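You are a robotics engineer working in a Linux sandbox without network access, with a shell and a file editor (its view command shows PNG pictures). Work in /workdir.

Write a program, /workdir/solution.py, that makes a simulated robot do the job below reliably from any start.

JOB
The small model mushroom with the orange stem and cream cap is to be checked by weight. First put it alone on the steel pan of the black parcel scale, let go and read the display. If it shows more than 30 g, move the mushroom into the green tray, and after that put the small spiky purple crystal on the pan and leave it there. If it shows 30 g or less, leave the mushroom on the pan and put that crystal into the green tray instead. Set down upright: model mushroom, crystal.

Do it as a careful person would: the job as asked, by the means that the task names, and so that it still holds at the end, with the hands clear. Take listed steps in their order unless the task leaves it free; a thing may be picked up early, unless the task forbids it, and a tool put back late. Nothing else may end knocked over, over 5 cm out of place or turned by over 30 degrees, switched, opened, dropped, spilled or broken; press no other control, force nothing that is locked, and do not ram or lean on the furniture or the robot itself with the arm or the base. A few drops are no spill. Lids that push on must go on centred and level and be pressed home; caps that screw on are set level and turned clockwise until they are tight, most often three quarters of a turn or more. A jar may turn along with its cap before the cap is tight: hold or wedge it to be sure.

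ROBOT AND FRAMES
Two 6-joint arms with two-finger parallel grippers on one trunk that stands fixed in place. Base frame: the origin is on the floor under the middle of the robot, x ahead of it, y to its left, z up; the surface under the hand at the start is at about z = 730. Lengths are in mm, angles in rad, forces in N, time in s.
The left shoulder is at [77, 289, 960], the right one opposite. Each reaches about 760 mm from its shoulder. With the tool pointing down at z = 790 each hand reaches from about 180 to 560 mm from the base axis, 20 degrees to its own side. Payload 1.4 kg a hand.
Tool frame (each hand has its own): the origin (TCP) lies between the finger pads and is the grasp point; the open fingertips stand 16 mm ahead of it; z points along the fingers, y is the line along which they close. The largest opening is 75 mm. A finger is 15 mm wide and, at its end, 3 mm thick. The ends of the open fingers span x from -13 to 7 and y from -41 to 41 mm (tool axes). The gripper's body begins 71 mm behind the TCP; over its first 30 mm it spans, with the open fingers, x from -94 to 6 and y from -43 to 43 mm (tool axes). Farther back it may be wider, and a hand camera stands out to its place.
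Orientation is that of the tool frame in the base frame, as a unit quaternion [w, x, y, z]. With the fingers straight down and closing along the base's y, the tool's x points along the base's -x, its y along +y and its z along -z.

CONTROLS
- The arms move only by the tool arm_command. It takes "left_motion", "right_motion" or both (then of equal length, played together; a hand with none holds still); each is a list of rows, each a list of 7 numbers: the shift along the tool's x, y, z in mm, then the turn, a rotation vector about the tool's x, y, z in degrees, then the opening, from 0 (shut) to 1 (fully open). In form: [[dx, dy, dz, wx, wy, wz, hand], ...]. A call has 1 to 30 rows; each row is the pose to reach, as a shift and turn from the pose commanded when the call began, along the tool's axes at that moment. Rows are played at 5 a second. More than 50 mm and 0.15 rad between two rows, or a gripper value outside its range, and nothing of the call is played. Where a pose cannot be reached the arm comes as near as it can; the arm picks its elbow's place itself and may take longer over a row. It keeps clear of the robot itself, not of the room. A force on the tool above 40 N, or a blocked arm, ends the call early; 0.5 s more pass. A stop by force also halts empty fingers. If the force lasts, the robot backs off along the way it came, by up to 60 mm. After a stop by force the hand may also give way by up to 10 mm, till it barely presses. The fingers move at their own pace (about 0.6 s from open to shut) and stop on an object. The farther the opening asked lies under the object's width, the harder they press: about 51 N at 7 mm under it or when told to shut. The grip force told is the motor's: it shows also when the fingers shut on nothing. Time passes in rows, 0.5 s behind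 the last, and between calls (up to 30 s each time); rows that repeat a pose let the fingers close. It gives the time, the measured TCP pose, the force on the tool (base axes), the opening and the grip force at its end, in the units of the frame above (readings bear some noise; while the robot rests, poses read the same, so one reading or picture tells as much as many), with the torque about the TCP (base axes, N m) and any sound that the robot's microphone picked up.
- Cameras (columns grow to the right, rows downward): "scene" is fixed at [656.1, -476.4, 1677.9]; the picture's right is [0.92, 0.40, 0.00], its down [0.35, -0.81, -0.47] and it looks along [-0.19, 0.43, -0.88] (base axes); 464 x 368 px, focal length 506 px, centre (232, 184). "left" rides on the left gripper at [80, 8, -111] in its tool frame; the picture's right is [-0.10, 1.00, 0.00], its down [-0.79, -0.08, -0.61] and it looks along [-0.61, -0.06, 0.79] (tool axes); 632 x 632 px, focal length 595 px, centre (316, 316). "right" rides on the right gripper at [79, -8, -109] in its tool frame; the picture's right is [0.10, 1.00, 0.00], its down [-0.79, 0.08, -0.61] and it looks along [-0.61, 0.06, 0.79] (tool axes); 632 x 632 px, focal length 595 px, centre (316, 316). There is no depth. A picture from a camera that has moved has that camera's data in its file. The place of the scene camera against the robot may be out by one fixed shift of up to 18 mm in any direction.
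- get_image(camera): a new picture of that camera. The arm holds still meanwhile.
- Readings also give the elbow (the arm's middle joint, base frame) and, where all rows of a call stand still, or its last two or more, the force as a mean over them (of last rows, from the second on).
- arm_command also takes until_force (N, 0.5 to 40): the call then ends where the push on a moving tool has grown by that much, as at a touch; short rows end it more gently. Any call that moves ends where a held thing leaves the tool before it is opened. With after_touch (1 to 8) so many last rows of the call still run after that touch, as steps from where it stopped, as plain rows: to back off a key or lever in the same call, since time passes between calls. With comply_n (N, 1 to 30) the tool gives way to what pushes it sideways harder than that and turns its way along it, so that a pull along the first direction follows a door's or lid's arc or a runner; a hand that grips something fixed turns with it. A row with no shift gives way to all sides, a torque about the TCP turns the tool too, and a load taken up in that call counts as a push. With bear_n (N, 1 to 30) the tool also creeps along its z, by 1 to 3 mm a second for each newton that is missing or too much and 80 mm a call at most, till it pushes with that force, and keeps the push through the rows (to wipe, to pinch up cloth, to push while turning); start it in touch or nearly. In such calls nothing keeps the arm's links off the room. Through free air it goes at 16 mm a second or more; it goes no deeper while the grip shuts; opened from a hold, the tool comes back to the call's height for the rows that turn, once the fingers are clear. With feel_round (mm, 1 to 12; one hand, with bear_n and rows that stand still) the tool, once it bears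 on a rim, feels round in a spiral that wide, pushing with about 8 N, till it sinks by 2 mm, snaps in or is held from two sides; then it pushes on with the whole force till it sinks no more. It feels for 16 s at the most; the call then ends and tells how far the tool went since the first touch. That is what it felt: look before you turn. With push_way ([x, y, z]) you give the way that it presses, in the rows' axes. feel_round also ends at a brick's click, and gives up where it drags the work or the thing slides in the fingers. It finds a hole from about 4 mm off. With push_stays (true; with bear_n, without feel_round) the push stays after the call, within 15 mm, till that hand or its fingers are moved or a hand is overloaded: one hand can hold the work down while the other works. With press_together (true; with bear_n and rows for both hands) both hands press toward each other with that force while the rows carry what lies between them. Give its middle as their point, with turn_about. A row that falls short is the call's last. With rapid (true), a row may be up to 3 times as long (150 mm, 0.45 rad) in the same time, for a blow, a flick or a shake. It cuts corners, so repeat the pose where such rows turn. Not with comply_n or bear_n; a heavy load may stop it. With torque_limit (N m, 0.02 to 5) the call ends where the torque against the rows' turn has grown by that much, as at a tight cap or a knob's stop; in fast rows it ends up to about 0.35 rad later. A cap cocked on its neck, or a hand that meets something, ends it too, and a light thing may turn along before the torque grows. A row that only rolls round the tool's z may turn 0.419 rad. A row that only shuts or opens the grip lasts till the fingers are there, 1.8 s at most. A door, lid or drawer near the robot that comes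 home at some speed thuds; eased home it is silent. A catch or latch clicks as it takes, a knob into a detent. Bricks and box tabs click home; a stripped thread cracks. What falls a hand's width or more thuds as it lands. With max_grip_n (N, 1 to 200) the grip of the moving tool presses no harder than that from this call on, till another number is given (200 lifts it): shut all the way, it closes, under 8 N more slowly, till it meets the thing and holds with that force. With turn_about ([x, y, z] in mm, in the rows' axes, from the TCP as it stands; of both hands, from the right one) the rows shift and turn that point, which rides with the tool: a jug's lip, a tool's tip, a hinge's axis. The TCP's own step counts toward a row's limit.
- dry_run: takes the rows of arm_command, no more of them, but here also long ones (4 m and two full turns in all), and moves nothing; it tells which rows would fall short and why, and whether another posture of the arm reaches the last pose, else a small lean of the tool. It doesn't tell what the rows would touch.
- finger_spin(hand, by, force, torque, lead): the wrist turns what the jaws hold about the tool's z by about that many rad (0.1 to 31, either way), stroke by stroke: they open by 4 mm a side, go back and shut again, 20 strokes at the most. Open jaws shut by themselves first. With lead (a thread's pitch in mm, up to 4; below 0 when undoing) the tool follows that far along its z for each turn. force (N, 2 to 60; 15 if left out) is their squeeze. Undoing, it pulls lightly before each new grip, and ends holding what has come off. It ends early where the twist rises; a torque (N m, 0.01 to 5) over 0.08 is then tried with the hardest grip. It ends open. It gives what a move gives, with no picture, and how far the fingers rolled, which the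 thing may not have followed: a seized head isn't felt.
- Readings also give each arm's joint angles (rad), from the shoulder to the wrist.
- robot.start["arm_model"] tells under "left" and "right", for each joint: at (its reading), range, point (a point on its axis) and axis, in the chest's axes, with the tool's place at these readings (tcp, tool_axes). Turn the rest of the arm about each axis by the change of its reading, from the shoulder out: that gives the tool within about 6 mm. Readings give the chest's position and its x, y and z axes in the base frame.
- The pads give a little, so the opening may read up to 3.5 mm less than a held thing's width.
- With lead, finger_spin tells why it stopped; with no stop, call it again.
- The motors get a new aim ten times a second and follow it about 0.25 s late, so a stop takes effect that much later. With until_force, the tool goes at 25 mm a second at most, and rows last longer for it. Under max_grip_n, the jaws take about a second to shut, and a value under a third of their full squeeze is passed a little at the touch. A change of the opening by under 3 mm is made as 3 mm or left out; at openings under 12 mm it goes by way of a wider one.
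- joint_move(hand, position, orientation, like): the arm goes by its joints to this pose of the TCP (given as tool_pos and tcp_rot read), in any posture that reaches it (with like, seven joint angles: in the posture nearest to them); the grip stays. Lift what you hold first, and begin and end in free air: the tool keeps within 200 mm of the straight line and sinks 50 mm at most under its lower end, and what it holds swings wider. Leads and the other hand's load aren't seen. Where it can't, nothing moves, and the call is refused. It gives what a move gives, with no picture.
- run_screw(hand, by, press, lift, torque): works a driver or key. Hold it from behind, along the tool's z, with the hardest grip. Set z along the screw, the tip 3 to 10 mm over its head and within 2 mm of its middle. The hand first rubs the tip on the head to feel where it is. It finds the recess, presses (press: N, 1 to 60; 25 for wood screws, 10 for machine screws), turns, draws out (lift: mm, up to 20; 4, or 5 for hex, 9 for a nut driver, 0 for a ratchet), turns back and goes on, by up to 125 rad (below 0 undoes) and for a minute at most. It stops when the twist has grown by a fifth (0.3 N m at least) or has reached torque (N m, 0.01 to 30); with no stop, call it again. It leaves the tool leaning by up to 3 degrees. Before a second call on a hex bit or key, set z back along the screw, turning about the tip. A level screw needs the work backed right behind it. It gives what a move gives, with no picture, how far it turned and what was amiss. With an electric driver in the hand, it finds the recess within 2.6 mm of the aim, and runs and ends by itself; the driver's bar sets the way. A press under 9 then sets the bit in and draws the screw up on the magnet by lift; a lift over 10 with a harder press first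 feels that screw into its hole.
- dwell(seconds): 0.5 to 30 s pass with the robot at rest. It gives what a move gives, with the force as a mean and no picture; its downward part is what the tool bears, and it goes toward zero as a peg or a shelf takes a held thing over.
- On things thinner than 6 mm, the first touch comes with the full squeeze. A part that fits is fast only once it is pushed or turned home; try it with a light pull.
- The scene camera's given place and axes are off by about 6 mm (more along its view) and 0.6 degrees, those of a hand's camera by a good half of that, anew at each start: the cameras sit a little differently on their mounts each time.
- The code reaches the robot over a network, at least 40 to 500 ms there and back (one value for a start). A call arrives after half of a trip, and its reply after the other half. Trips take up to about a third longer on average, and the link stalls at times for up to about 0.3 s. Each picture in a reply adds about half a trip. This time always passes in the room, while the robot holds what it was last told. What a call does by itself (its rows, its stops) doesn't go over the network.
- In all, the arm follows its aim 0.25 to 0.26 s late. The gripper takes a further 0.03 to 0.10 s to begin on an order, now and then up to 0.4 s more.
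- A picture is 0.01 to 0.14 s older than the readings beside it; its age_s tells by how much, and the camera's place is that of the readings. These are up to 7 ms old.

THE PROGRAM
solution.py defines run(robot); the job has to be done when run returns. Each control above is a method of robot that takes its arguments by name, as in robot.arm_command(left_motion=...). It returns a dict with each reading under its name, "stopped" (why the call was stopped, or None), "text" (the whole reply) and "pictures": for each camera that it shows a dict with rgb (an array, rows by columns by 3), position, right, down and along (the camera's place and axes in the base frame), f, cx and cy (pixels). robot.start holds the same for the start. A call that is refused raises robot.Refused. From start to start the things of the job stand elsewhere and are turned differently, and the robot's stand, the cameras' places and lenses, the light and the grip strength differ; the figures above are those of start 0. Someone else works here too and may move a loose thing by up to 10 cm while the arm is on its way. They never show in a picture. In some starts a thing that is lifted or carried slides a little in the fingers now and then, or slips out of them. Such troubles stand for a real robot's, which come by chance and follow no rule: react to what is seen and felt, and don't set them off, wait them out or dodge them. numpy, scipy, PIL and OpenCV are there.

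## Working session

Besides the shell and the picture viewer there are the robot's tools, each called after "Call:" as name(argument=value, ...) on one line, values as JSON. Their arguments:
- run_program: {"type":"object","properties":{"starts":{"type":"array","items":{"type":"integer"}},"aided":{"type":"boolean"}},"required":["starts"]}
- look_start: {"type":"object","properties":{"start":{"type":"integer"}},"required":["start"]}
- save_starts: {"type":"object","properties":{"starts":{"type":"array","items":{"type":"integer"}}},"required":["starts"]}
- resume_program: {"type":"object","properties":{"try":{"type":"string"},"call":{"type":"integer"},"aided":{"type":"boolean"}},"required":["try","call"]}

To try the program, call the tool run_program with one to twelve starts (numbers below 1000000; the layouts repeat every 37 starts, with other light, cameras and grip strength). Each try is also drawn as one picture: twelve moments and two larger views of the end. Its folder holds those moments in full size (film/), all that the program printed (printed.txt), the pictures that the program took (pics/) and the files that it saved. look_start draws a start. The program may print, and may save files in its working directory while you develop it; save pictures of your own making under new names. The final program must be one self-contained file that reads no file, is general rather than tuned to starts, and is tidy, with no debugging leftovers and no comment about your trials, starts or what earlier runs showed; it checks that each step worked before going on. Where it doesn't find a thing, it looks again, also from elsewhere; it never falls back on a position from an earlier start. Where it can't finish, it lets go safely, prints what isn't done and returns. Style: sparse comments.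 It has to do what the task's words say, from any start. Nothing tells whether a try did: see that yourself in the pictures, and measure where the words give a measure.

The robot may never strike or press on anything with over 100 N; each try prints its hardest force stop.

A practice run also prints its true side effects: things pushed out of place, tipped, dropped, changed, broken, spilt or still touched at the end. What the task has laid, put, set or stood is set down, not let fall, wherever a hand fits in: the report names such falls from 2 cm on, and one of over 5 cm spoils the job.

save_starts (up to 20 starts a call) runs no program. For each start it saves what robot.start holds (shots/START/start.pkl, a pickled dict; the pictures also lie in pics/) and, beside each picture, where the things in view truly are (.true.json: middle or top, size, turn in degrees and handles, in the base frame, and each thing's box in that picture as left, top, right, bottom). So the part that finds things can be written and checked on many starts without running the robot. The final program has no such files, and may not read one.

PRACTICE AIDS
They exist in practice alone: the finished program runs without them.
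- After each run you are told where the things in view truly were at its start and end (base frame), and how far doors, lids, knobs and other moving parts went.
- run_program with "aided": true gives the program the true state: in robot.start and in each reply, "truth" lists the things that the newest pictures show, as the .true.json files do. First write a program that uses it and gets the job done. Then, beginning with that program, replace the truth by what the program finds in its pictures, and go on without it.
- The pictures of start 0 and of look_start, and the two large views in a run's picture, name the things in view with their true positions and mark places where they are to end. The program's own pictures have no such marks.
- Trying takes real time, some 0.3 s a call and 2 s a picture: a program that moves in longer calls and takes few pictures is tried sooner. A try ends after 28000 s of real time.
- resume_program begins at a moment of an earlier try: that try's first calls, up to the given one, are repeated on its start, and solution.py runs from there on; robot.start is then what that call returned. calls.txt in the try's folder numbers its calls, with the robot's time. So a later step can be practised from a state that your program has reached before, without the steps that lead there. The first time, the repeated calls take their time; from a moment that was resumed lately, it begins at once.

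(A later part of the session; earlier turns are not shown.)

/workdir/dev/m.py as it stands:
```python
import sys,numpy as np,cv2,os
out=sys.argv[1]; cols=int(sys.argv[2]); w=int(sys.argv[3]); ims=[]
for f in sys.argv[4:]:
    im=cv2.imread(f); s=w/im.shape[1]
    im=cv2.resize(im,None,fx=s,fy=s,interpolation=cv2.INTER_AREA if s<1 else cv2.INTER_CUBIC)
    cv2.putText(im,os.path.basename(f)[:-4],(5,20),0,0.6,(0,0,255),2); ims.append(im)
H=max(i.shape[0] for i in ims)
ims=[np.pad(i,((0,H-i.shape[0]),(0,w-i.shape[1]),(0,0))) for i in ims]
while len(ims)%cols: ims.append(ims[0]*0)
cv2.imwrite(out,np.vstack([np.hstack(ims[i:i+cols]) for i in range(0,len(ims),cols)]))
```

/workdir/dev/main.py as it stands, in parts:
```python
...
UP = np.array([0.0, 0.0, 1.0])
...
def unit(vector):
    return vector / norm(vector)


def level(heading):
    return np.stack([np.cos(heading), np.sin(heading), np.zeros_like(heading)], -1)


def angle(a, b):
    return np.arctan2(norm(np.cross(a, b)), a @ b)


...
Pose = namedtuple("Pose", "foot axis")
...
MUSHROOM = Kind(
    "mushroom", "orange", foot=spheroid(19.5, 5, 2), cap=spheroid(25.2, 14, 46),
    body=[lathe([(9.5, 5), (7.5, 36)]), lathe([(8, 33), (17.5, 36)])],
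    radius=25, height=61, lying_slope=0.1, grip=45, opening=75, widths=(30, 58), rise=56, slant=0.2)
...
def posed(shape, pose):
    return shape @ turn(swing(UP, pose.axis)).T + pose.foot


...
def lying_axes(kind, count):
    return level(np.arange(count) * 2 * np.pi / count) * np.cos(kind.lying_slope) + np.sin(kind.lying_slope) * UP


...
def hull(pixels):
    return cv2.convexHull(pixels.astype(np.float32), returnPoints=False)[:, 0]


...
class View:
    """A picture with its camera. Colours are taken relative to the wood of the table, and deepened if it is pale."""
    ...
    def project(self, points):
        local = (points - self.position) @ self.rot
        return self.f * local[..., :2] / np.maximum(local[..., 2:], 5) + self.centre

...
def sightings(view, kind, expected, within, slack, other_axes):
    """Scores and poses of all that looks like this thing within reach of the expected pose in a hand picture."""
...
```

```bash
cd /workdir && cat src/4_job.py | tail -c +29801; cat dev/replay.py; cat dev/build.py
```

```text
import sys, glob, json, pickle, os, copy
sys.path.insert(0, '/workdir/dev')
import numpy as np, cv2
import final_058 as M
from PIL import Image
np.set_printoptions(precision=1, suppress=True, linewidth=200)
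START = pickle.load(open('/workdir/shots/112/start.pkl', 'rb'))
def load(f):
    j = json.load(open(f[:-4] + '.json')); j['rgb'] = np.array(Image.open(f).convert('RGB')); j['file'] = f
    return j
class Fake:
    Refused = KeyError
    def __init__(s, d):
        s.start = START
        s.files = [f for f in sorted(glob.glob(d + '/pics/*.png')) if '/000_' not in f]
    def get_image(s, camera):
        while camera not in s.files[0]:
            raise RuntimeError('flow differs')
        return {'pictures': {camera: load(s.files.pop(0))}}
_V = M.View.__init__
def vi(s, p, w=None): _V(s, p, w); s.file = p.get('file')
M.View.__init__ = vi
M.Arm.follow = M.Arm.travel = lambda *a: None
def one(d):
    r = Fake(d); j = M.Job(r); got = {}
    for a in j.arms:
        a.tips, a.tips_seen = {}, []
        a.view = M.View(load(f'{d}/pics/000_{a.side}.png')); a.rot = a.view.rot @ a.eye_rot.T; a.point = a.view.position - a.rot @ a.eye; a.note_tips()
    up = j.update
    j.update = lambda scene: got.update(scene=scene)
    try: j.prepare()
    except Exception as e:
        print(d, 'ERR', repr(e)); return
    sc = j.room.scale; true = M.Place(*sc.to_room([0, -455, 0])[:2], sc.yaw + np.radians(38))
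    e = j.room.ring and (np.array(j.room.ring) - true) * [1, 1, 57.3]
    print(d[-14:], len(j.overviews), e, flush=True)
    return dict(run=d, scale=tuple(sc), tray=tuple(j.room.tray), true=tuple(true), views=[dict(file=v.file, position=v.position, rot=v.rot, ref=v.reference) for v in [got['scene']] + j.overviews])
if __name__ == '__main__':
    from multiprocessing import Pool
    cv2.setNumThreads(1)
    old = pickle.load(open('/workdir/dev/ring.pkl', 'rb')) if os.path.exists('/workdir/dev/ring.pkl') else {}
    with Pool(2) as p: old.update({x['run']: x for x in p.map(one, sys.argv[1:], 1) if x})
    pickle.dump(old, open('/workdir/dev/ring.pkl', 'wb'))
import glob,sys
s=''.join(open(f).read() for f in sorted(glob.glob('/workdir/src/*.py'))).replace('@GLYPHS@',open('/workdir/dev/glyphs.txt').read()).rstrip()+'\n'
open('/workdir/dev/main.py','w').write(s)
for a in sys.argv[1:]:
    if a!='final': s+='\n\n'+open(f'/workdir/dev/{a}.py').read()
if sys.argv[1:]: open('/workdir/solution.py','w').write(s)
```

```bash
cd /workdir && P=runs/069_start492/pics; python3 dev/m.py /tmp/m1.png 5 310 $P/108_left.png $P/118_scene.png $P/{120,123,125,128,130,133,135,138,140,142,145,147,149,152}_left.png $P/155_scene.png $P/{157,159,162}_left.png
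```

```text
(no output)
```

View /tmp/m1.png

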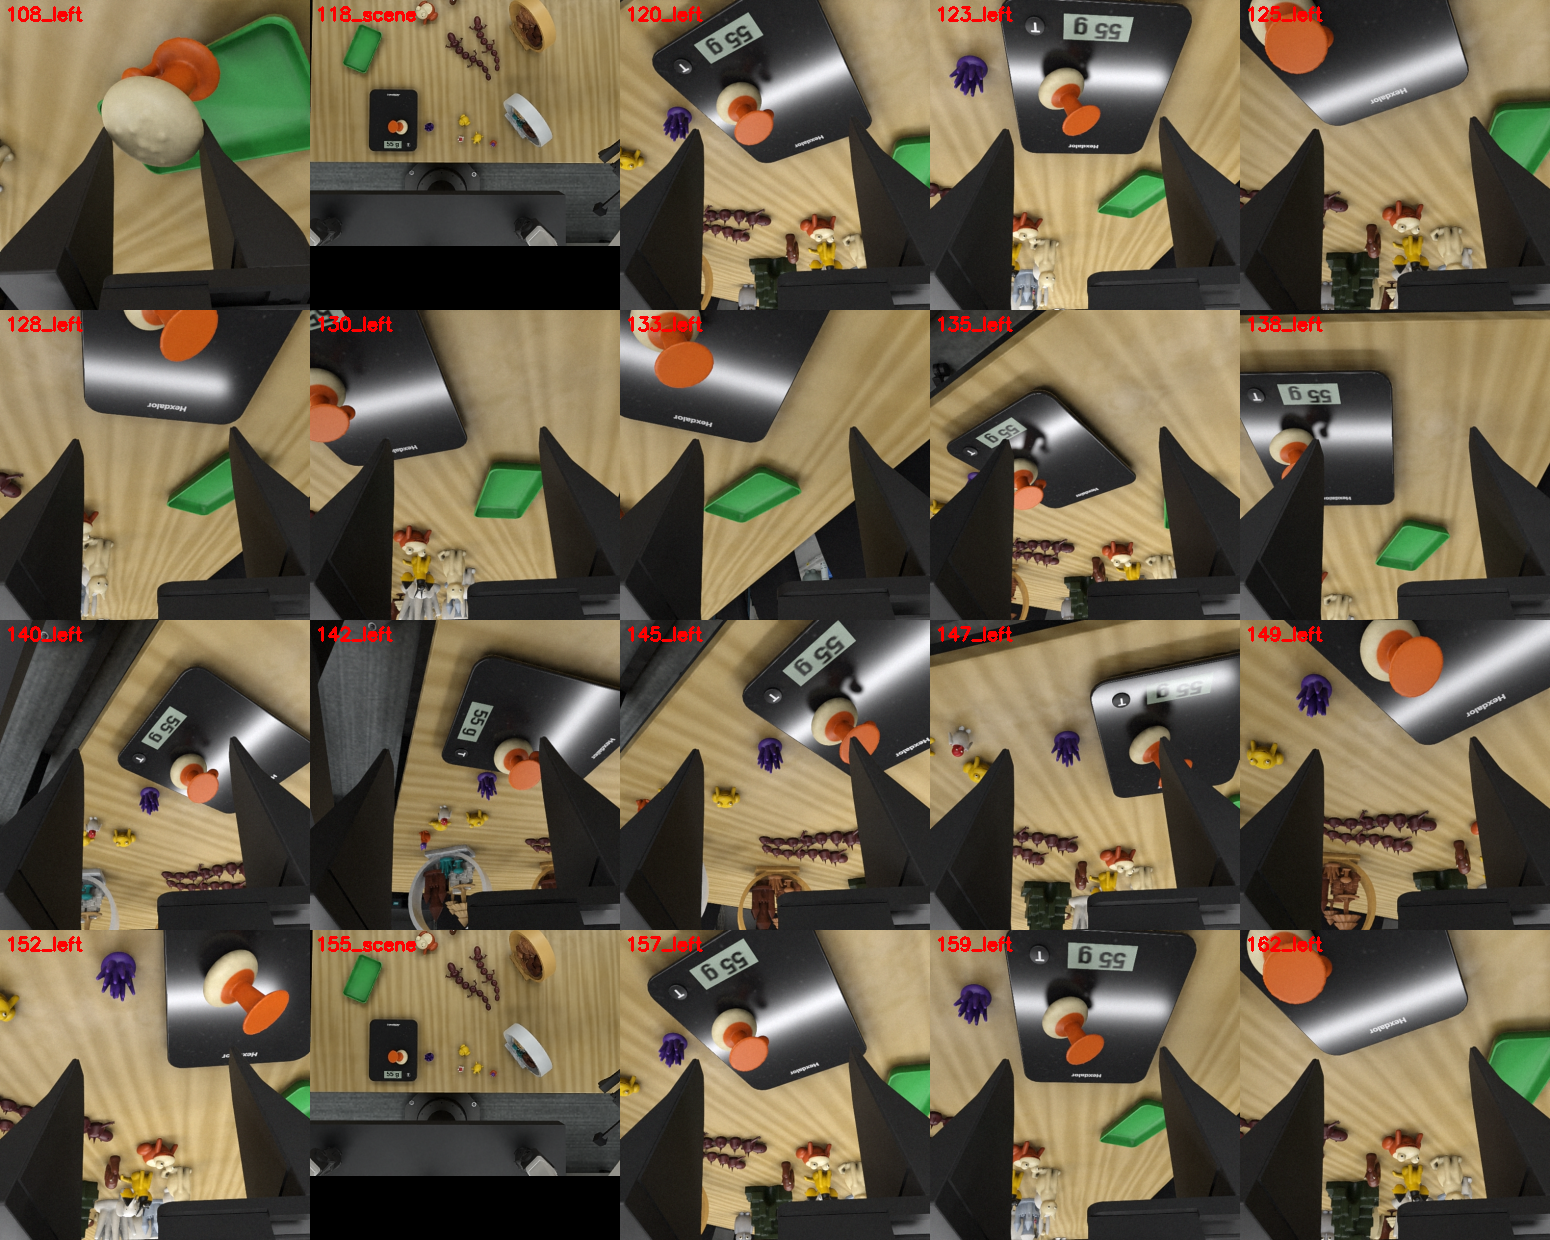

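```bash
cd /workdir && cat src/3_arm.py
```

```text
# ---------------------------------------------------------------- the room

class Room:
    """Where things stand, and what it costs to come near them."""

    CELL = 4
    GRID = np.moveaxis(np.mgrid[150:1000:CELL, -700:500:CELL, TABLE + 20:TABLE + 21], 0, -1)[:, :, 0]

    def __init__(self):
        self.scale = self.tray = self.ring = None
        self.poses = {}
        self.layers = []
        self.failed_grips = []
        self.inland = None
        self.unknown_below = TALLEST

    def things(self, spare):
        return [kind.envelope(pose, spare) for kind, pose in self.poses.items()]

    def map_clutter(self, views):
        """Maps the other things on the table; each cell is judged by the first view that shows it."""
        taken = np.zeros(self.GRID.shape[:2], bool)
        known = [self.scale.to_room(SCALE_SHAPE), self.tray.to_room(TRAY_SHAPE), *self.things(6)]
        for view in reversed(views):
            bulk = view.blank()
            cv2.fillPoly(bulk, contours(view.grey, (70 * view.f / (view.position[2] - TABLE)) ** 2), 1)
            hidden = morph(view.covered(known) | (bulk > 0) | ~view.table(), cv2.MORPH_DILATE, 3)
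            pixels = view.project(self.GRID)
            shown = sample(~hidden, pixels) > 0.5
            taken[shown] = sample(morph(~view.wood & ~hidden, cv2.MORPH_OPEN, 1), pixels)[shown] > 0.5
        taken = morph(taken, cv2.MORPH_OPEN, 1)
        bulky = morph(morph(taken, cv2.MORPH_CLOSE, 2), cv2.MORPH_OPEN, 7)
        self.layers = [(self.CELL * ndimage.distance_transform_edt(~cells), TABLE + height)
                       for cells, height in ((taken, 42), (bulky, 90)) if cells.any()]
        self.inland = morph(sample(views[0].table(), views[0].project(self.GRID)) > 0.5, cv2.MORPH_ERODE, 15)

    def free_points(self, kind):
        """Points of the table where the thing may be left for a moment."""
        points = self.GRID[::8, ::8][self.inland[::8, ::8]] * [1, 1, 0] + TABLE * UP
        points = points[self.risk((points + 45 * UP)[:, None], 38, kind) < 0.3]
        return points[(self.scale.beyond(points, SCALE_SIZE) > 50) & (self.tray.beyond(points, TRAY_SIZE) > 50)]

    def surface(self, point):
        if self.scale.beyond(point, SCALE_SIZE) < 0:
            return PAN
        return TRAY_FLOOR if self.tray.beyond(point, TRAY_SIZE) < 0 else TABLE

    def under(self, point):
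        return np.r_[point[:2], self.surface(point)]

    def ground(self, kind):
        """Takes a small error out of the thing's height."""
        foot, axis = self.poses[kind]
        pose = resting(kind, self.under(foot), axis)
        if norm(pose.foot - foot) < 9:
            self.poses[kind] = pose

    def hover(self, point):
        """How far a thing is held over this point after lifting it and before setting it down."""
        return UP * (38 if self.surface(point) == TRAY_FLOOR else 26)

    def stands_on(self, kind, goal):
        pose = self.poses[kind]
        if goal == "pan":
            return stands(pose) and self.scale.beyond(pose.foot - PAN_MIDDLE * level(self.scale.yaw), PAN_SIZE) < -22
        return stands(pose) and self.tray.beyond(pose.foot, TRAY_SIZE) < -8

    def spots(self, goal):
        """Points to set a thing down on, each with a cost."""
        if goal == "pan":
            return [(self.scale.to_room([PAN_MIDDLE + x, y, PAN]), np.hypot(x, y) / 50)
                    for x, y in product((-25, 0, 25), repeat=2)]
        return [(self.tray.to_room([x, 0, TRAY_FLOOR]), (x / 25) ** 2) for x in (-40, -30, -15, 0, 15, 30, 40)]

    def risk(self, centres, radii, skip=None):
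        """Cost of a body of spheres being here; skip is the thing being handled."""
        def block(aside, top, *limits):
            return crowding(clearance(aside, z - top) - radii, *limits)

        z = centres[..., 2]
        risk = crowding(z - self.unknown_below - radii, (7, 4), (2, 1.2))
        risk += block(self.scale.beyond(centres, SCALE_SIZE), PAN, (9, 4), (2, 1.2))
        risk += block(norm((centres - self.scale.to_room(TARE_BUTTON))[..., :2], axis=-1) - 14, PAN + 12, (14, 6))
        risk += block(abs(self.tray.beyond(centres, TRAY_SIZE) + 2) - 2, TRAY_RIM, (12, 6), (2, 1.2))
        cells = np.moveaxis((centres - self.GRID[0, 0])[..., :2] / self.CELL, -1, 0)
        for distances, top in self.layers:
            risk += block(ndimage.map_coordinates(distances, cells, order=1, mode="nearest"), top, (18, 9))
        risk += crowding(self.thing_gaps(centres, skip) - radii, (24, 6))
        return risk + crowding(self.ring_gaps(centres) - radii, (35, 12), (17, 4))

    def thing_gaps(self, points, skip):
        """Distances of the points from the mushroom and the crystal, but for the one to skip."""
        gaps = np.full(points.shape[:-1], np.inf)
        for kind, pose in self.poses.items():
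            if kind is not skip:
                off = points - pose.foot - pose.axis * kind.height / 2
                aside = norm(off[..., :2], axis=-1) - kind.radius * (1 if stands(pose) else 1.5)
                gaps = np.minimum(gaps, clearance(aside, off[..., 2] - kind.height / 2))
        return gaps

    def ring_gaps(self, points):
        """Distances of the points from the tall ring and its base."""
        if self.ring is None:
            return np.full(points.shape[:-1], np.inf)
        along, across, z = np.moveaxis(self.ring.to_own(points), -1, 0)
        radial = np.hypot(along, np.maximum(z - RING_MIDDLE, -65)) - RING_RADIUS
        return clearance(abs(across) - RING_WIDTH / 2 - 3, radial)


# ---------------------------------------------------------------- the arms

class Chain:
    """Closed-form kinematics; joints: yaw, shoulder, elbow, pitch, swing, roll."""

    USED = [0, 1, 3, 4, 5, 6]

    def __init__(self, model, chest):
        points = np.array(model["point"])[self.USED] + chest
        axes = np.array(model["axis"])[self.USED]
        tcp = np.array(model["tcp"]) + chest
        rot = Rotation.from_matrix(np.array(model["tool_axes"]).T).as_matrix()
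        wrist = points[4] - axes[4] * ((points[4] - points[3]) @ axes[4])
        self.base = np.r_[points[0, :2], points[1, 2]]
        self.offset = norm(points[1] - self.base)
        self.lengths = norm(np.diff([*points[1:4], wrist], axis=0), axis=1)
        self.tool = (tcp - wrist) @ rot
        q = self.solve(tcp, rot)
        side = level(q[0] + np.pi / 2)
        sign = np.sign(np.sum(axes * [UP, -side, side, side, np.cross(wrist - points[3], side), rot[:, 2]], axis=1))
        travel = (np.array(model["range"]) - np.array(model["at"])[:, None])[self.USED]
        self.low, self.high = np.sort(q[:, None] + sign[:, None] * travel).T

    def solve(self, point, rot):
        """Joint angles for tool poses; the elbow's is negative where a pose is out of reach."""
        upper, fore, neck = self.lengths
        wrist = point - rot @ self.tool - self.base
        yaw = np.arctan2(wrist[..., 1], wrist[..., 0])
        out, along = level(yaw), rot[..., 2]
        sideways = np.arcsin(np.clip(np.sum(along * level(yaw + np.pi / 2), -1), -1, 1))
        dip = np.arctan2(np.sum(along * out, -1), -along[..., 2]) - np.pi / 2
        r = np.sum(wrist * out, -1) - self.offset - neck * np.cos(dip)
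        h = wrist[..., 2] - neck * np.sin(dip)
        c = (r ** 2 + h ** 2 - upper ** 2 - fore ** 2) / (2 * upper * fore)
        elbow = np.arccos(np.clip(c, -1, 1)) - np.arccosh(np.maximum(c, 1))
        shoulder = np.arctan2(h, r) + np.arctan2(fore * np.sin(elbow), upper + fore * np.cos(elbow))
        back = np.sin(dip)[..., None] * out - np.cos(dip)[..., None] * UP
        roll = np.arctan2(-np.sum(rot[..., 1] * back, -1), np.sum(rot[..., 0] * back, -1))
        return np.stack([yaw, shoulder, elbow, shoulder - elbow - dip, sideways, roll], -1)

    def links(self, q):
        """Places of the elbow and the two wrist joints."""
        slopes = np.cumsum(q[..., 1:4] * [1, -1, -1], -1)[..., None]
        out = level(q[..., :1])
        steps = (np.cos(slopes) * out + np.sin(slopes) * UP) * self.lengths[:, None]
        return self.base + self.offset * out + np.cumsum(steps, -2)

    def pose(self, q):
        turns = [q[0], np.pi / 2 - q[1] + q[2] + q[3], -q[4]]
        rot = Rotation.from_euler("ZYX", turns).as_matrix() @ turn(q[5] * UP)
        return self.links(q)[2] + rot @ self.tool, rot


class Arm:
    """One arm with its gripper and camera. States are in the room's frame, readings in the robot's."""

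    # Errors of the readings: an offset of each joint and a shift of the whole arm.
    FIRST_DOUBT = np.diag([0.025, 0.025, 0.025, 0.06, 0.04, 0.05, 20, 14, 8]) ** 2
    FRESH_DOUBT = np.diag([0.002, 0.003, 0.003, 0.006, 0.005, 0.005, 2, 2, 2]) ** 2
    TIPS = np.array([[5.5, -39.3, 15.4], [5.5, 39.3, 15.4]])
    FRICTION_LAG = np.array([3, 11, 8, 5, 6, 5]) / 1000
    # The hand as spheres in the tool's frame: x, y, z, radius.
    BODY = [[x, y, -86, 23] for x in (-12, -44, -76) for y in (-32, 0, 32)] + [[-44, 0, -125, 44], [-50, 0, -186, 66]]
    BRACKET = [[50, 0, -125, 15], [20, 0, -130, 15]]
    FINGER = np.array([[2.5, 2, 13, 3], [-10, 2, 13, 3], [-4, 2, 5, 7], [-5, 3, -8, 9], [-8, 5, -29, 14],
                       [-5, 14, -56, 14], [-30, 9, -58, 18], [-58, 14, -65, 14], [-84, 14, -65, 15]])

    def __init__(self, robot, side, room):
        self.robot, self.side, self.room = robot, side, room
        self.chain = Chain(robot.start["arm_model"][side], np.array(robot.start["chest position"]))
        self.errors, self.doubt = np.zeros(9), self.FIRST_DOUBT
        self.opening = OPEN
        self.load = None
        self.lags = np.array([self.FRICTION_LAG] * 2)
        self.take_readings(robot.start)
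        self.reset_aim()
        self.view = View(robot.start["pictures"][side])
        self.eye, self.eye_rot = (self.view.position - self.point) @ self.rot, self.rot.T @ self.view.rot
        self.tips, self.tips_seen = {}, []
        self.note_tips()
        outward_heading = np.sign(self.chain.base[1]) * 0.75
        self.home = np.r_[(self.chain.base + 290 * level(outward_heading))[:2], OVERHEAD, outward_heading, 0, 0.35]

    def take_readings(self, reply):
        self.point = np.array(reply[f"{self.side}_tool_pos"], float)
        self.rot = Rotation.from_quat(np.roll(reply[f"{self.side}_tcp_rot"], -1)).as_matrix()
        self.width = reply[f"{self.side}_grip_width"]

    def reset_aim(self):
        self.aim = (self.point, self.rot)
        self.way = np.zeros(6)

    def true_pose(self, errors):
        point, rot = self.chain.pose(self.chain.solve(self.point, self.rot) + errors[:6])
        return point + errors[6:], rot

    @property
    def state(self):
        return state_of(*self.true_pose(self.errors))

    def to_tool(self, pose):
        point, rot = self.true_pose(self.errors)
        return Pose((pose.foot - point) @ rot, pose.axis @ rot)

    def to_room(self, pose):
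        point, rot = self.true_pose(self.errors)
        return Pose(point + rot @ pose.foot, rot @ pose.axis)

    def joints(self, states):
        return self.chain.solve(states[..., :3] - self.errors[6:], frames(states)) - self.errors[:6]

    def bearing(self, point):
        return np.arctan2(*(point - self.chain.base)[1::-1])

    # Moving

    def command(self, aims, **options):
        for first in range(0, len(aims), 30):
            point, rot = self.aim
            batch = aims[first:first + 30]
            rows = [np.r_[(p - point) @ rot, np.degrees(rotation_vector(rot.T @ r)), self.opening / OPEN].tolist()
                    for p, r in batch]
            try:
                reply = self.robot.arm_command(**{f"{self.side}_motion": rows}, **options)
            except self.robot.Refused as refusal:
                raise Trouble(f"a move of the {self.side} arm was refused: {refusal}") from None
            self.aim = batch[-1]
            self.take_readings(reply)
            if reply["stopped"]:
                self.reset_aim()
                raise Trouble(f"the {self.side} arm stopped: {reply['stopped']}")
            if "out of reach" in reply["text"] or norm(self.aim[0] - self.point) > 45:
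                self.halt(reply)
                raise Trouble(f"the {self.side} arm fell short")

    def halt(self, reply):
        """Makes the measured pose the commanded one, which a row that falls short leaves unknown."""
        position, orientation, like = (np.ravel(reply[f"{self.side}_{name}"]).tolist()
                                       for name in ("tool_pos", "tcp_rot", "joint angles"))
        self.reset_aim()
        with suppress(self.robot.Refused):
            reply = self.robot.joint_move(hand=self.side, position=position, orientation=orientation, like=like)
            self.take_readings(reply)

    def follow(self, waypoints, pace):
        """Moves through the states at pace mm a row, leading each joint by the lag that friction gives it."""
        path = [self.state]
        for goal in waypoints:
            path += list(np.linspace(path[-1], goal, int(span(path[-1], goal) / pace) + 2)[1:])
        start, *targets = self.joints(np.array(path))
        reached, aimed, aims = start, self.chain.solve(*self.aim), [self.aim]
        lead = aimed - start
        for target in targets:
            step = target - reached
            moving = abs(step) > 0.0012
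            way = np.where(moving, np.sign(step), self.way)
            lead = np.where(way == self.way, lead, 0.85 * way * np.where(way > 0, *self.lags))
            lead += (0.85 * way * self.FRICTION_LAG - lead) * min(1, 2 * abs(step).max())
            (p0, r0), (p1, r1) = aims[-1], self.chain.pose(target + lead)
            parts = int(max(norm(p1 - p0) / 46, norm(rotation_vector(r0.T @ r1)) / 0.14)) + 1
            aims += [self.chain.pose(q) for q in np.linspace(aimed, target + lead, parts + 1)[1:]]
            reached, aimed, self.way = np.where(moving, target, reached), target + lead, way
        self.command(aims[1:])
        end = self.joints(self.state)
        lag = np.clip(self.way * (aimed - end), 0, 2.5 * self.FRICTION_LAG)
        for lags, way in zip(self.lags, (1, -1)):
            np.copyto(lags, lag, where=(self.way == way) & (way * (end - start) > 0.002))

    def settle(self, goal, tolerance):
        # The farther the arm reaches, the softer it is and the more it trails its aim in free air.
        free_lag = max(11, (norm((goal[:3] - self.chain.base)[:2]) / 142) ** 2)
        for _ in range(4):
            bears_on_something = self.point[2] - self.aim[0][2] > free_lag and goal[2] < self.state[2]
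            if span(self.state, goal) < tolerance or bears_on_something:
                break
            self.follow([goal], 12)

    def nudge(self, shift):
        self.command([(self.aim[0] + shift, self.aim[1])])

    def grip(self, opening):
        self.opening = opening
        try:
            self.command([self.aim] * 3, max_grip_n=GRIP_N)
        except Trouble:
            # A thing that settles between the fingers can end the call early.
            self.command([self.aim] * 3, max_grip_n=GRIP_N)

    def still_holds(self):
        self.grip(0)
        return self.width > self.load.kind.widths[0]

    def touch_down(self, lowest):
        """Lowers the hand toward the lowest point until it stops following, then takes the pressure off."""
        # A pressed wrist gives way outward, so each step draws in a little.
        step = -3 * UP - level(self.bearing(lowest))
        stalled = 0.0
        while stalled < 6.5:
            point = self.state[:3]
            if point[2] < lowest[2]:
                raise Trouble("nothing was felt under the load")
            self.nudge(step + np.clip(0.5 * (lowest - point), -2, 2) * [1, 1, 0])
            sunk = point[2] - self.state[2]
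            stalled = stalled + 3 - max(sunk, 0) if sunk < 2 else 0.0
        self.nudge(stalled * UP)

    # Planning

    def spheres(self, states, links, opening):
        """Centres and radii of spheres that stand for the camera, the hand, its load, the wrist and the forearm."""
        finger = self.FINGER + [0, opening / 2, 0, 0]
        camera = self.eye - 10 * self.eye_rot[:, 2]
        spheres = [[*camera, 27], self.BRACKET, self.BODY, finger, finger * [1, -1, 1, 1]]
        if self.load is not None:
            spheres.append(np.insert(self.load.kind.envelope(self.load.pose, -7), 3, 7, axis=1))
        spheres = np.vstack(spheres)
        hand = states[..., None, :3] + spheres[:, :3] @ np.swapaxes(frames(states), -1, -2)
        elbow, bend, wrist = np.moveaxis(links + self.errors[6:], -2, 0)
        ahead = np.cross(wrist - bend, np.cross(UP, bend - elbow))
        motor = wrist + 58 * ahead / norm(ahead, axis=-1, keepdims=True)
        forearm = np.stack([*np.linspace(elbow, bend, 5), motor], -2)
        return np.concatenate([hand, forearm], -2), np.r_[spheres[:, 3], [48] * 5, 38]

    def hides(self, view, point):
        centres, radii = self.spheres(self.state, self.chain.links(self.joints(self.state)), self.width)
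        return np.any(norm(np.cross(centres - point, unit(view.position - point)), axis=1) < radii + 5)

    def sights(self, states, kind):
        """Lines from the thing's foot to the camera, and how far the ring and the other thing are along them."""
        foot = self.room.poses[kind].foot
        lines = states[..., :3] + frames(states) @ self.eye - foot
        points = foot + np.linspace(0.1 * lines, 0.9 * lines, 10, axis=-2)
        return lines, np.minimum(self.room.ring_gaps(points), self.room.thing_gaps(points, kind))

    def blindness(self, states, kind):
        """Cost of the standing thing's foot being hidden from the camera, be it by its own cap."""
        lines, gaps = self.sights(states, kind)
        steep = excess(lines[..., 2] / norm(lines, axis=-1), 0.86, 0.015)
        return crowding(gaps, (15, 4)) + steep * (kind.cap is not None)

    def cost(self, states, skip=None, opening=None):
        """How near these states come to the joints' limits, the robot itself and the things in the room."""
        q = self.joints(states)
        links = self.chain.links(q)
        centres, radii = self.spheres(states, links, opening or self.width)
        risk = self.room.risk(centres, radii, skip if self.load is None else self.load.kind)
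        upper_arm = np.linspace(self.chain.base, links[..., 0, :], 6, axis=-2) + self.errors[6:]
        risk += crowding(norm(upper_arm - centres[..., :1, :], axis=-1), (100, 7))
        x, _, z = np.moveaxis(centres - self.errors[6:], -1, 0)
        risk += crowding(clearance(x - TRUNK_FRONT, z - TRUNK_TOP) - radii, (22, 3))
        risk += crowding(np.minimum(q - self.chain.low, self.chain.high - q), (0.2, 0.04))
        return risk + crowding(q[..., 2:3], (0.8, 0.3), (0.3, 0.05)) + 0.2 * np.sum(q[..., 4:] ** 2, axis=-1)

    def route(self, goal):
        """Two states on the way to the goal that keep the path clear and a load low."""
        start, rng = self.state, np.random.default_rng(0)

        def judge(vias):
            corners = np.concatenate([[[start]] * len(vias), vias, [[goal]] * len(vias)], axis=1)
            states = np.linspace(corners[:, :-1], corners[:, 1:], 16, axis=2)
            costs = self.cost(states)
            height = 0
            if self.load is not None:
                height = excess(states[..., 2] + frames(states)[..., 2, :] @ self.load.pose.foot, CARRY, 20)
            elif self.room.ring is None:
                height = excess(TALLEST, states[..., 2], 25)
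            lengths = span(corners[:, :-1], corners[:, 1:])
            return np.sum((1 + 2.5 * costs + height).mean(axis=2) * lengths, axis=1), costs

        straight = np.linspace(start, goal, 4)[1:3]
        vias = [straight] + [moved([start, goal], rise * UP) for rise in (30, 70, 140)]
        vias = np.array(vias + [moved([start, goal], np.outer(OVERHEAD - np.array([start[2], goal[2]]), UP))])
        for spread in (90, 70, 50, 30, 20, 10):
            scatter = spread * np.array([1, 1, 0.5, 0.005, 0, 0.001]) * rng.normal(size=(50, 2, 6))
            vias = np.concatenate([vias, vias[rng.integers(len(vias), size=50)] + scatter])
            vias = vias[np.argsort(judge(vias)[0])[:5]]
        costs = judge(vias[:1])[1].ravel()
        if costs.max() > max(costs[0], costs[-1]) + 12:
            raise Trouble(f"the {self.side} arm has no clear way")
        return [*vias[0], goal]

    def travel(self, goal):
        if span(self.state, goal) > 10:
            self.follow(self.route(goal), 36 if self.load is None else 20)

    def viewpoints(self, points, distance, elevation):
        """States from which the camera sees the points; the best come first and differ from each other."""
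        middle = points.mean(axis=0)
        headings, tilts = np.arange(-1.2, 1.3, 0.3), np.arange(-0.3, 0.7, 0.15)
        stretches, rows = (0.85, 1, 1.2, 1.5, 1.9), (-0.38, -0.27, -0.1, 0.08)
        heading, tilt, stretch, row = np.array(list(product(headings, tilts, stretches, rows))).T
        states = np.zeros((len(tilt), 6))
        states[:, 3], states[:, 5] = self.bearing(middle) + heading, tilt
        rot = frames(states)
        sight = np.einsum("nij,nj->ni", rot @ self.eye_rot, np.c_[0 * row, np.sin(row), np.cos(row)])
        eyes = middle - distance * stretch[:, None] * sight
        states[:, :3] = eyes - rot @ self.eye
        local = (points - eyes[:, None]) @ rot @ self.eye_rot
        pixels = self.view.f * local[..., :2] / np.maximum(local[..., 2:], 5) + self.view.centre
        hidden = np.clip((35 - unhidden(pixels)) / 60, 0, 1).mean(axis=1)
        costs = self.cost(states)
        flaws = 14 * hidden + 3 * abs(stretch - 1) + ((np.arcsin(-sight[:, 2]) - elevation) / 0.2) ** 2
        chosen = []
        for i in np.argsort(3 * costs + flaws):
            if len(chosen) < 4 and costs[i] < 3 and all(span(states[i], other) > 90 for other in chosen):
                chosen.append(states[i])
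        return chosen

    # Seeing

    def note_tips(self):
        """Keeps the pixel of each open fingertip once two pictures agree on it."""
        for i, expected in enumerate(self.view.project(self.TIPS @ self.rot.T + self.point)):
            pixel = finger_tip(self.view, expected) if i not in self.tips and self.width > OPEN - 1.5 else None
            if pixel is not None:
                if any(norm(pixel - other) < 2.5 for other in self.tips_seen):
                    self.tips[i] = pixel
                self.tips_seen.append(pixel)

    def true_eye(self):
        """Where the camera sits on the hand, judged by the fingertips."""
        if len(self.tips) < 2:
            return self.eye
        rays = self.view.ray([self.tips[0], self.tips[1]]) @ self.view.rot @ self.eye_rot.T
        depths = np.linalg.lstsq((rays * [[1], [-1]]).T, self.TIPS[0] - self.TIPS[1], rcond=None)[0]
        eye = (self.TIPS - rays * depths[:, None]).mean(axis=0)
        return eye if norm(eye - self.eye) < 13 else self.eye

    def look(self):
        self.view = View(self.robot.get_image(camera=self.side)["pictures"][self.side], self.view.reference)
        self.rot = self.view.rot @ self.eye_rot.T
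        self.point = self.view.position - self.rot @ self.eye
        self.note_tips()
        return self.placed_view()

    def placed_view(self):
        eye, (point, rot) = self.true_eye(), self.true_pose(self.errors)
        self.view.position, self.view.rot = point + rot @ eye, rot @ self.eye_rot
        return self.view

    def sensitivity(self):
        """The tool's shift and turn for each of the errors."""
        point, rot = self.true_pose(self.errors)
        poses = [self.true_pose(self.errors + step) for step in 1e-4 * np.eye(9)]
        return 1e4 * np.array([np.r_[p - point, rotation_vector(r @ rot.T)] for p, r in poses]).T

    def align(self, plays=(0, 0)):
        """Improves the errors from the scale and the tray in the last picture; tells whether they showed."""
        room, root = self.room, np.linalg.cholesky(self.doubt + self.FRESH_DOUBT)
        fit = register(self.view, self.state[:3], self.sensitivity() @ root, (room.scale, room.tray), plays)
        if fit is not None:
            self.errors, self.doubt = self.errors + root @ fit[0], root @ fit[1] @ root.T
            room.scale, room.tray = fit[2]
            self.placed_view()
        return fit is not None

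    def correct_height(self, rise):
        slope, doubt = self.sensitivity()[2], self.doubt + self.FRESH_DOUBT
        gain = doubt @ slope / (slope @ doubt @ slope + 3)
        self.errors, self.doubt = self.errors + gain * rise, doubt - np.outer(gain, slope @ doubt)
```

```bash
cd /workdir && ls dev/*.py | tr '\n' ' '; echo; cat dev/dbg.py; echo ------; cat dev/topple.py; echo ------; cat dev/resume.py; echo -----; cat dev/ed.py
```

```text
dev/base0.py dev/base1.py dev/blind.py dev/build.py dev/dbg.py dev/e10.py dev/e11.py dev/e12.py dev/e13.py dev/e14.py dev/e15.py dev/e16.py dev/e17.py dev/e18.py dev/e19.py dev/e2.py dev/e20.py dev/e21.py dev/e22.py dev/e23.py dev/e24.py dev/e25.py dev/e26.py dev/e27.py dev/e28.py dev/e29.py dev/e3.py dev/e30.py dev/e31.py dev/e32.py dev/e33.py dev/e34.py dev/e35.py dev/e36.py dev/e37.py dev/e38.py dev/e39.py dev/e4.py dev/e40.py dev/e41.py dev/e42.py dev/e43.py dev/e44.py dev/e45.py dev/e46.py dev/e47.py dev/e5.py dev/e6.py dev/e7.py dev/e8.py dev/e9.py dev/e_scene.py dev/ed.py dev/final_047.py dev/final_052.py dev/final_058.py dev/final_067.py dev/glyphs.py dev/kin.py dev/light.py dev/m.py dev/main.py dev/mont.py dev/names.py dev/other.py dev/pert.py dev/pic.py dev/replay.py dev/resume.py dev/rv.py dev/skew.py dev/slides.py dev/solution_dbg_041.py dev/summ.py dev/t1.py dev/t10.py dev/t2.py dev/t3.py dev/t4.py dev/t5.py dev/t6.py dev/t7.py dev/t8.py dev/t9.py dev/topple.py dev/vis0.py 
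# ---- development wrapper
import pickle, time, traceback
np.set_printoptions(precision=1, suppress=True, linewidth=200)
_F = None; _T = {}; _S = dict(t=0, n=0, pic=0)
def log(*a):
    print('%5.1f #%d' % (_S['t'], _S['n']), *a, file=_F, flush=True)
def st(s): return np.r_[s[:3], np.degrees(s[3:])]
def ps(p): return None if p is None else (p.foot, np.degrees(p.axis[:2]))
def tru(k):
    t = _T.get('model ' + k.name); return t and (t['centre'], t['tilt'], t.get('yaw'))
class _Spy:
    def __init__(s, r): s.r = r; s.start = r.start; s.Refused = r.Refused; s.note(r.start)
    def note(s, r):
        _S['t'] = r.get('time_s', _S['t'])
        for t in (r.get('truth') or [])[::-1]:
            o = _T.get(t['name']); _T[t['name']] = t
            if o and 'centre' in t and t['name'] not in ('model mushroom', 'model crystal', 'jointed lizard') and 130 > norm(np.subtract(o['centre'], t['centre'])) > 0.9: log('MOVED', t['name'], o['centre'], t['centre'])
        return r
    def arm_command(s, **k):
        _S['n'] += 1; r = s.note(s.r.arm_command(**k))
        if r['stopped']: log('STOPPED', r['stopped'])
        if 'hear' in r['text'] or 'sound' in r['text']: log('SOUND', [l for l in r['text'].splitlines() if 'hear' in l or 'sound' in l])
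        return r
    def joint_move(s, **k):
        _S['n'] += 1; log('JOINT_MOVE'); return s.note(s.r.joint_move(**k))
    def get_image(s, **k):
        _S['n'] += 1; return s.note(s.r.get_image(**k))
def _wrap(owner, name, fmt):
    f = owner[name] if isinstance(owner, dict) else getattr(owner, name)
    def g(*a, **k):
        try: r = f(*a, **k)
        except Trouble as e:
            log(name, 'TROUBLE', e); raise
        log(name, *fmt(r, *a, **k)); return r
    if isinstance(owner, dict): owner[name] = g
    else: setattr(owner, name, g)
G = globals()
_wrap(Arm, 'follow', lambda r, a, w, p: (a.side[0], 'to', st(w[-1]), 'err', st(a.state - w[-1]), 'lead', a.aim[0] - a.point, 'w', a.width))
_wrap(Arm, 'route', lambda r, a, g: (st(r[0]), st(r[1]), 'cost', a.cost(np.linspace(np.array([a.state, r[0], r[1]]), np.array(r), 16)).max(0)))
_wrap(Arm, 'nudge', lambda r, a, d: (d, a.state[:3]))
_wrap(Arm, 'grip', lambda r, a, o: (o, a.width, a.state[:3]))
_wrap(Job, 'survey', lambda r, j: (np.array(j.room.scale), np.array(j.room.tray), [(_T[n]['centre'], _T[n]['yaw']) for n in ('parcel scale', 'finished parts tray') if n in _T]))
_wrap(Job, 'calibrate', lambda r, j, a, p: (a.side, p, np.array(j.room.scale), np.array(j.room.tray), 'eye', len(a.tips), a.true_eye() - a.eye))
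_al = Arm.align
def _align(a, *k):
    s = a.state; r = _al(a, *k); log('align', a.side, r, st(a.state - s), np.degrees(a.errors[:6]), a.errors[6:]); return r
Arm.align = _align
_wrap(Arm, 'correct_height', lambda r, a, d: (round(d, 1),))
_wrap(Job, 'measure', lambda r, j, v, k, e, w: (k.name, ps(r), 'exp', e.foot, 'true', tru(k)))
_wrap(Job, 'check_hold', lambda r, j, a: ('grip in tool', grip_point(*a.load[:2]), 'axis', np.degrees(frames(a.state) @ a.load[1].axis)[:2], 'foot', a.state[:3] + frames(a.state) @ a.load[1].foot, 'true', tru(a.load[0])))
_wrap(Job, 'candidates', lambda r, j, v, k: (k.name, [p.foot for p in r]))
for _n in ('pick', 'place', 'locate', 'bring'): _wrap(Job, _n, lambda *a, **k: ('ok',))
_wrap(G, 'find_outline', lambda r, *a: (r, r and np.array(r) * [1, 1, 57.3] - np.array(_S['job'].room.scale or (0, 0, 0)) * [1, 1, 0] - [0, -455, 38],))
_wrap(G, 'read_face', lambda r, f: (r,))
_wrap(G, 'display_face', lambda r, *a: (r is not None,))
_wrap(G, 'cheapest_move', lambda r, *a: (round(r[0], 1), r[1] and (r[1].arm.side, st(r[1].pick), st(r[1].drop))))
_run = run; _Job = Job.__init__
def _init(s, r): _Job(s, r); _S['job'] = s
Job.__init__ = _init
def run(robot):
    global _F
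    _F = open('log.txt', 'w'); t0 = time.process_time()
    try: _run(_Spy(robot))
    except Exception: traceback.print_exc(file=_F); print(traceback.format_exc()[-600:])
    room = _S['job'].room
    if room.layers:
        im = np.full(room.GRID.shape, 255, np.uint8)
        for (d, top), c in zip(room.layers, (120, 0)): im[d == 0] = c
        for sh in room.things(0) + [room.scale.to_room(SCALE_SHAPE), room.tray.to_room(TRAY_SHAPE)] + ([room.ring.to_room(RING_SHAPE)] if room.ring else []):
            p = ((sh - room.GRID[0, 0])[:, 1::-1] / 4); cv2.polylines(im, [np.int32(p[hull(p)])], True, (0, 0, 255))
        cv2.imwrite('map.png', im[::-1, ::-1])
    log('cpu', time.process_time() - t0); _F.close()
------
# practice set-up: lay the load on its side once, somewhere on its way
_place = Job.place
def _faulty(j, arm, state, target, watch=False):
    rng = np.random.default_rng(int(j.robot.start['pictures']['scene']['rgb'].sum()) + globals().get('SEED', 0))
    which = rng.choice(globals().get('WHICH', [(MUSHROOM, PAN), (MUSHROOM, TRAY_FLOOR), (CRYSTAL, PAN)]))
    if _S.get('toppled') or not watch or (arm.load.kind, j.room.surface(target.foot)) != tuple(which): return _place(j, arm, state, target, watch)
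    _S['toppled'] = 1
    held = arm.load.pose; foot = arm.to_room(held).foot
    for n in range(3000):
        if n % 30 == 0:
            p = j.room.under(foot + (target.foot - foot) * min(rng.uniform(0, 1.15), 1)); phi = rng.uniform(0, 6.28)
        rot = turn(rng.uniform(-1.5, 1.5) * UP) @ frames(arm.state)
        rot = turn(swing(rot @ held.axis, unit(1.3 * level(phi) + UP))) @ rot
        s = state_of(p + UP * 26 - rot @ held.foot, rot)
        if arm.cost(s[None], opening=75)[0] < 4: break
    log('TOPPLE', arm.load.kind.name, p, np.degrees(phi), st(s))
    arm.travel(moved(s, 15 * UP)); arm.follow([s], 10); arm.grip(OPEN); arm.follow([moved(s, 45 * UP)], 10)
    raise Trouble('laid on its side')
Job.place = _faulty
------
_M = {'left': {'at': [0.73199, 0.23213, 0.0, 1.4282, 1.48405, 1.57778, 0.73112], 'range': [[-2.58309, 3.01942], [-1.53589, 2.05949], [0.0, 0.0], [0.03491, 3.05433], [-1.53589, 1.53589], [0.03491, 3.10669], [-2.05949, 2.05949]], 'point': [[60.0, 300.0, -40.9], [74.9, 286.6, 0.0], [74.9, 286.6, 0.0], [120.0, 246.0, 256.9], [305.6, 79.4, 294.8], [334.8, 53.1, 220.7], [305.5, 79.8, 185.5]], 'axis': [[0.0, 0.0, -1.0], [0.6683, 0.7439, 0.0], [0.0, 0.0, 0.0], [0.6683, 0.7439, 0.0], [0.6683, 0.7439, 0.0], [0.7439, -0.6683, -0.0028], [-0.0027, -0.0071, 1.0]], 'slides': [False, False, False, False, False, False, False], 'tcp': [261.9, 80.7, 54.4], 'tool_axes': [[-1.0, 0.0009, -0.0027], [0.0009, 1.0, 0.0071], [0.0027, 0.0071, -1.0]]}, 'right': {'at': [-0.67143, 0.08831, 0.0, 1.75109, 1.3001, 1.5797, -0.66811], 'range': [[-2.58309, 3.01942], [-1.53589, 2.05949], [0.0, 0.0], [0.03491, 3.05433], [-1.53589, 1.53589], [0.03491, 3.10669], [-2.05949, 2.05949]], 'point': [[60.0, -300.0, -40.9], [75.7, -312.4, 0.0], [75.7, -312.4, 0.0], [93.9, -326.9, 263.0], [291.3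, -483.8, 255.8], [322.3, -508.4, 181.9], [291.3, -484.2, 146.5]], 'axis': [[0.0, 0.0, 1.0], [0.6221, 0.783, 0.0], [0.0, 0.0, 0.0], [0.6221, 0.783, 0.0], [0.6221, 0.783, 0.0], [-0.783, 0.6221, -0.002], [-0.004, -0.0082, -1.0]], 'slides': [False, False, False, False, False, False, False], 'tcp': [246.7, -485.1, 15.7], 'tool_axes': [[-1.0, 0.0033, 0.004], [0.0033, 1.0, -0.0082], [-0.004, -0.0082, -1.0]]}}

_run2 = run
def run(robot):
    st = dict(robot.dwell(seconds=0.5)); st['arm_model'] = _M
    st['pictures'] = {c: robot.get_image(camera=c)['pictures'][c] for c in ('left', 'right')}
    class R:
        start = st; Refused = robot.Refused; arm_command = staticmethod(robot.arm_command); get_image = staticmethod(robot.get_image); joint_move = staticmethod(robot.joint_move)
    _run2(R)
-----
class F:
    def __init__(s,p): s.p='/workdir/'+p; s.s=open(s.p).read()
    def __enter__(s): return s
    def __exit__(s,t,*a):
        if t is None: open(s.p,'w').write(s.s)
    def r(s,a,b):
        assert s.s.count(a)==1,(s.s.count(a),a); s.s=s.s.replace(a,b)
    def between(s,a,b,new):
        i=s.s.index(a); j=s.s.index(b,i+1) if b else len(s.s); s.s=s.s[:i]+new+s.s[j:]
```

```bash
cd /workdir && cat > dev/u1.py <<'E'
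import sys, json, time
sys.path.insert(0,'dev')
import numpy as np, cv2
from PIL import Image
from main import *
np.set_printoptions(precision=2, suppress=True, linewidth=200)
def load(f):
    j = json.load(open(f[:-4] + '.json')); j['rgb'] = np.array(Image.open(f).convert('RGB')); return j
P='runs/069_start492/pics/'
ref=View(load(P+'000_left.png')).reference
axes=[UP,*lying_axes(MUSHROOM,12)]+[unit(level(h)*0.6-UP) for h in np.arange(6)*np.pi/3]
out=[]
for n in (120,123,140,142,145,149,152,157,159):
    v=View(load(P+f'{n}_left.png'),ref)
    t=time.time()
    s=sightings(v,MUSHROOM,Pose(np.array([380,120,748.]),UP),150,0.08,axes)
    print(n,[(round(a,2),p.foot,p.axis,round(np.degrees(angle(p.axis,UP)))) for a,p in s],round(time.time()-t,1))
    im=v.rgb.copy()
    for a,p in s:
        for sh in (MUSHROOM.foot,MUSHROOM.cap):
            px=v.project(posed(sh,p)); cv2.polylines(im,[np.int32(px[hull(px)])],True,(0,255,255))
    out.append(im)
Image.fromarray(np.vstack([np.hstack(out[i:i+3]) for i in (0,3,6)])).resize((1400,1400)).save('/tmp/u1.png')
E
python3 dev/build.py; python3 dev/u1.py
```

```text
120 [(np.float64(1.46), array([377.33, 110.63, 824.05]), array([-0.02, -0.43, -0.9 ]), 155)] 2.4
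123 [(np.float64(1.38), array([372.67, 102.38, 818.3 ]), array([-0.04, -0.47, -0.88]), 152)] 2.2
140 [(np.float64(1.31), array([377.92, 108.78, 828.05]), array([ 0.  , -0.45, -0.89]), 153)] 1.3
142 [(np.float64(1.39), array([381.61, 115.97, 827.09]), array([ 0.03, -0.41, -0.91]), 156)] 1.3
145 [] 1.1
149 [(np.float64(1.31), array([377.17, 112.75, 819.17]), array([ 0.02, -0.45, -0.89]), 153)] 1.3
152 [(np.float64(1.39), array([374.53, 104.33, 812.27]), array([-0.04, -0.5 , -0.86]), 150)] 1.1
157 [(np.float64(1.42), array([377.04, 111.45, 823.93]), array([ 0.  , -0.43, -0.9 ]), 154)] 2.2
159 [(np.float64(1.37), array([372.56, 102.25, 818.16]), array([-0.04, -0.48, -0.88]), 151)] 2.1
```

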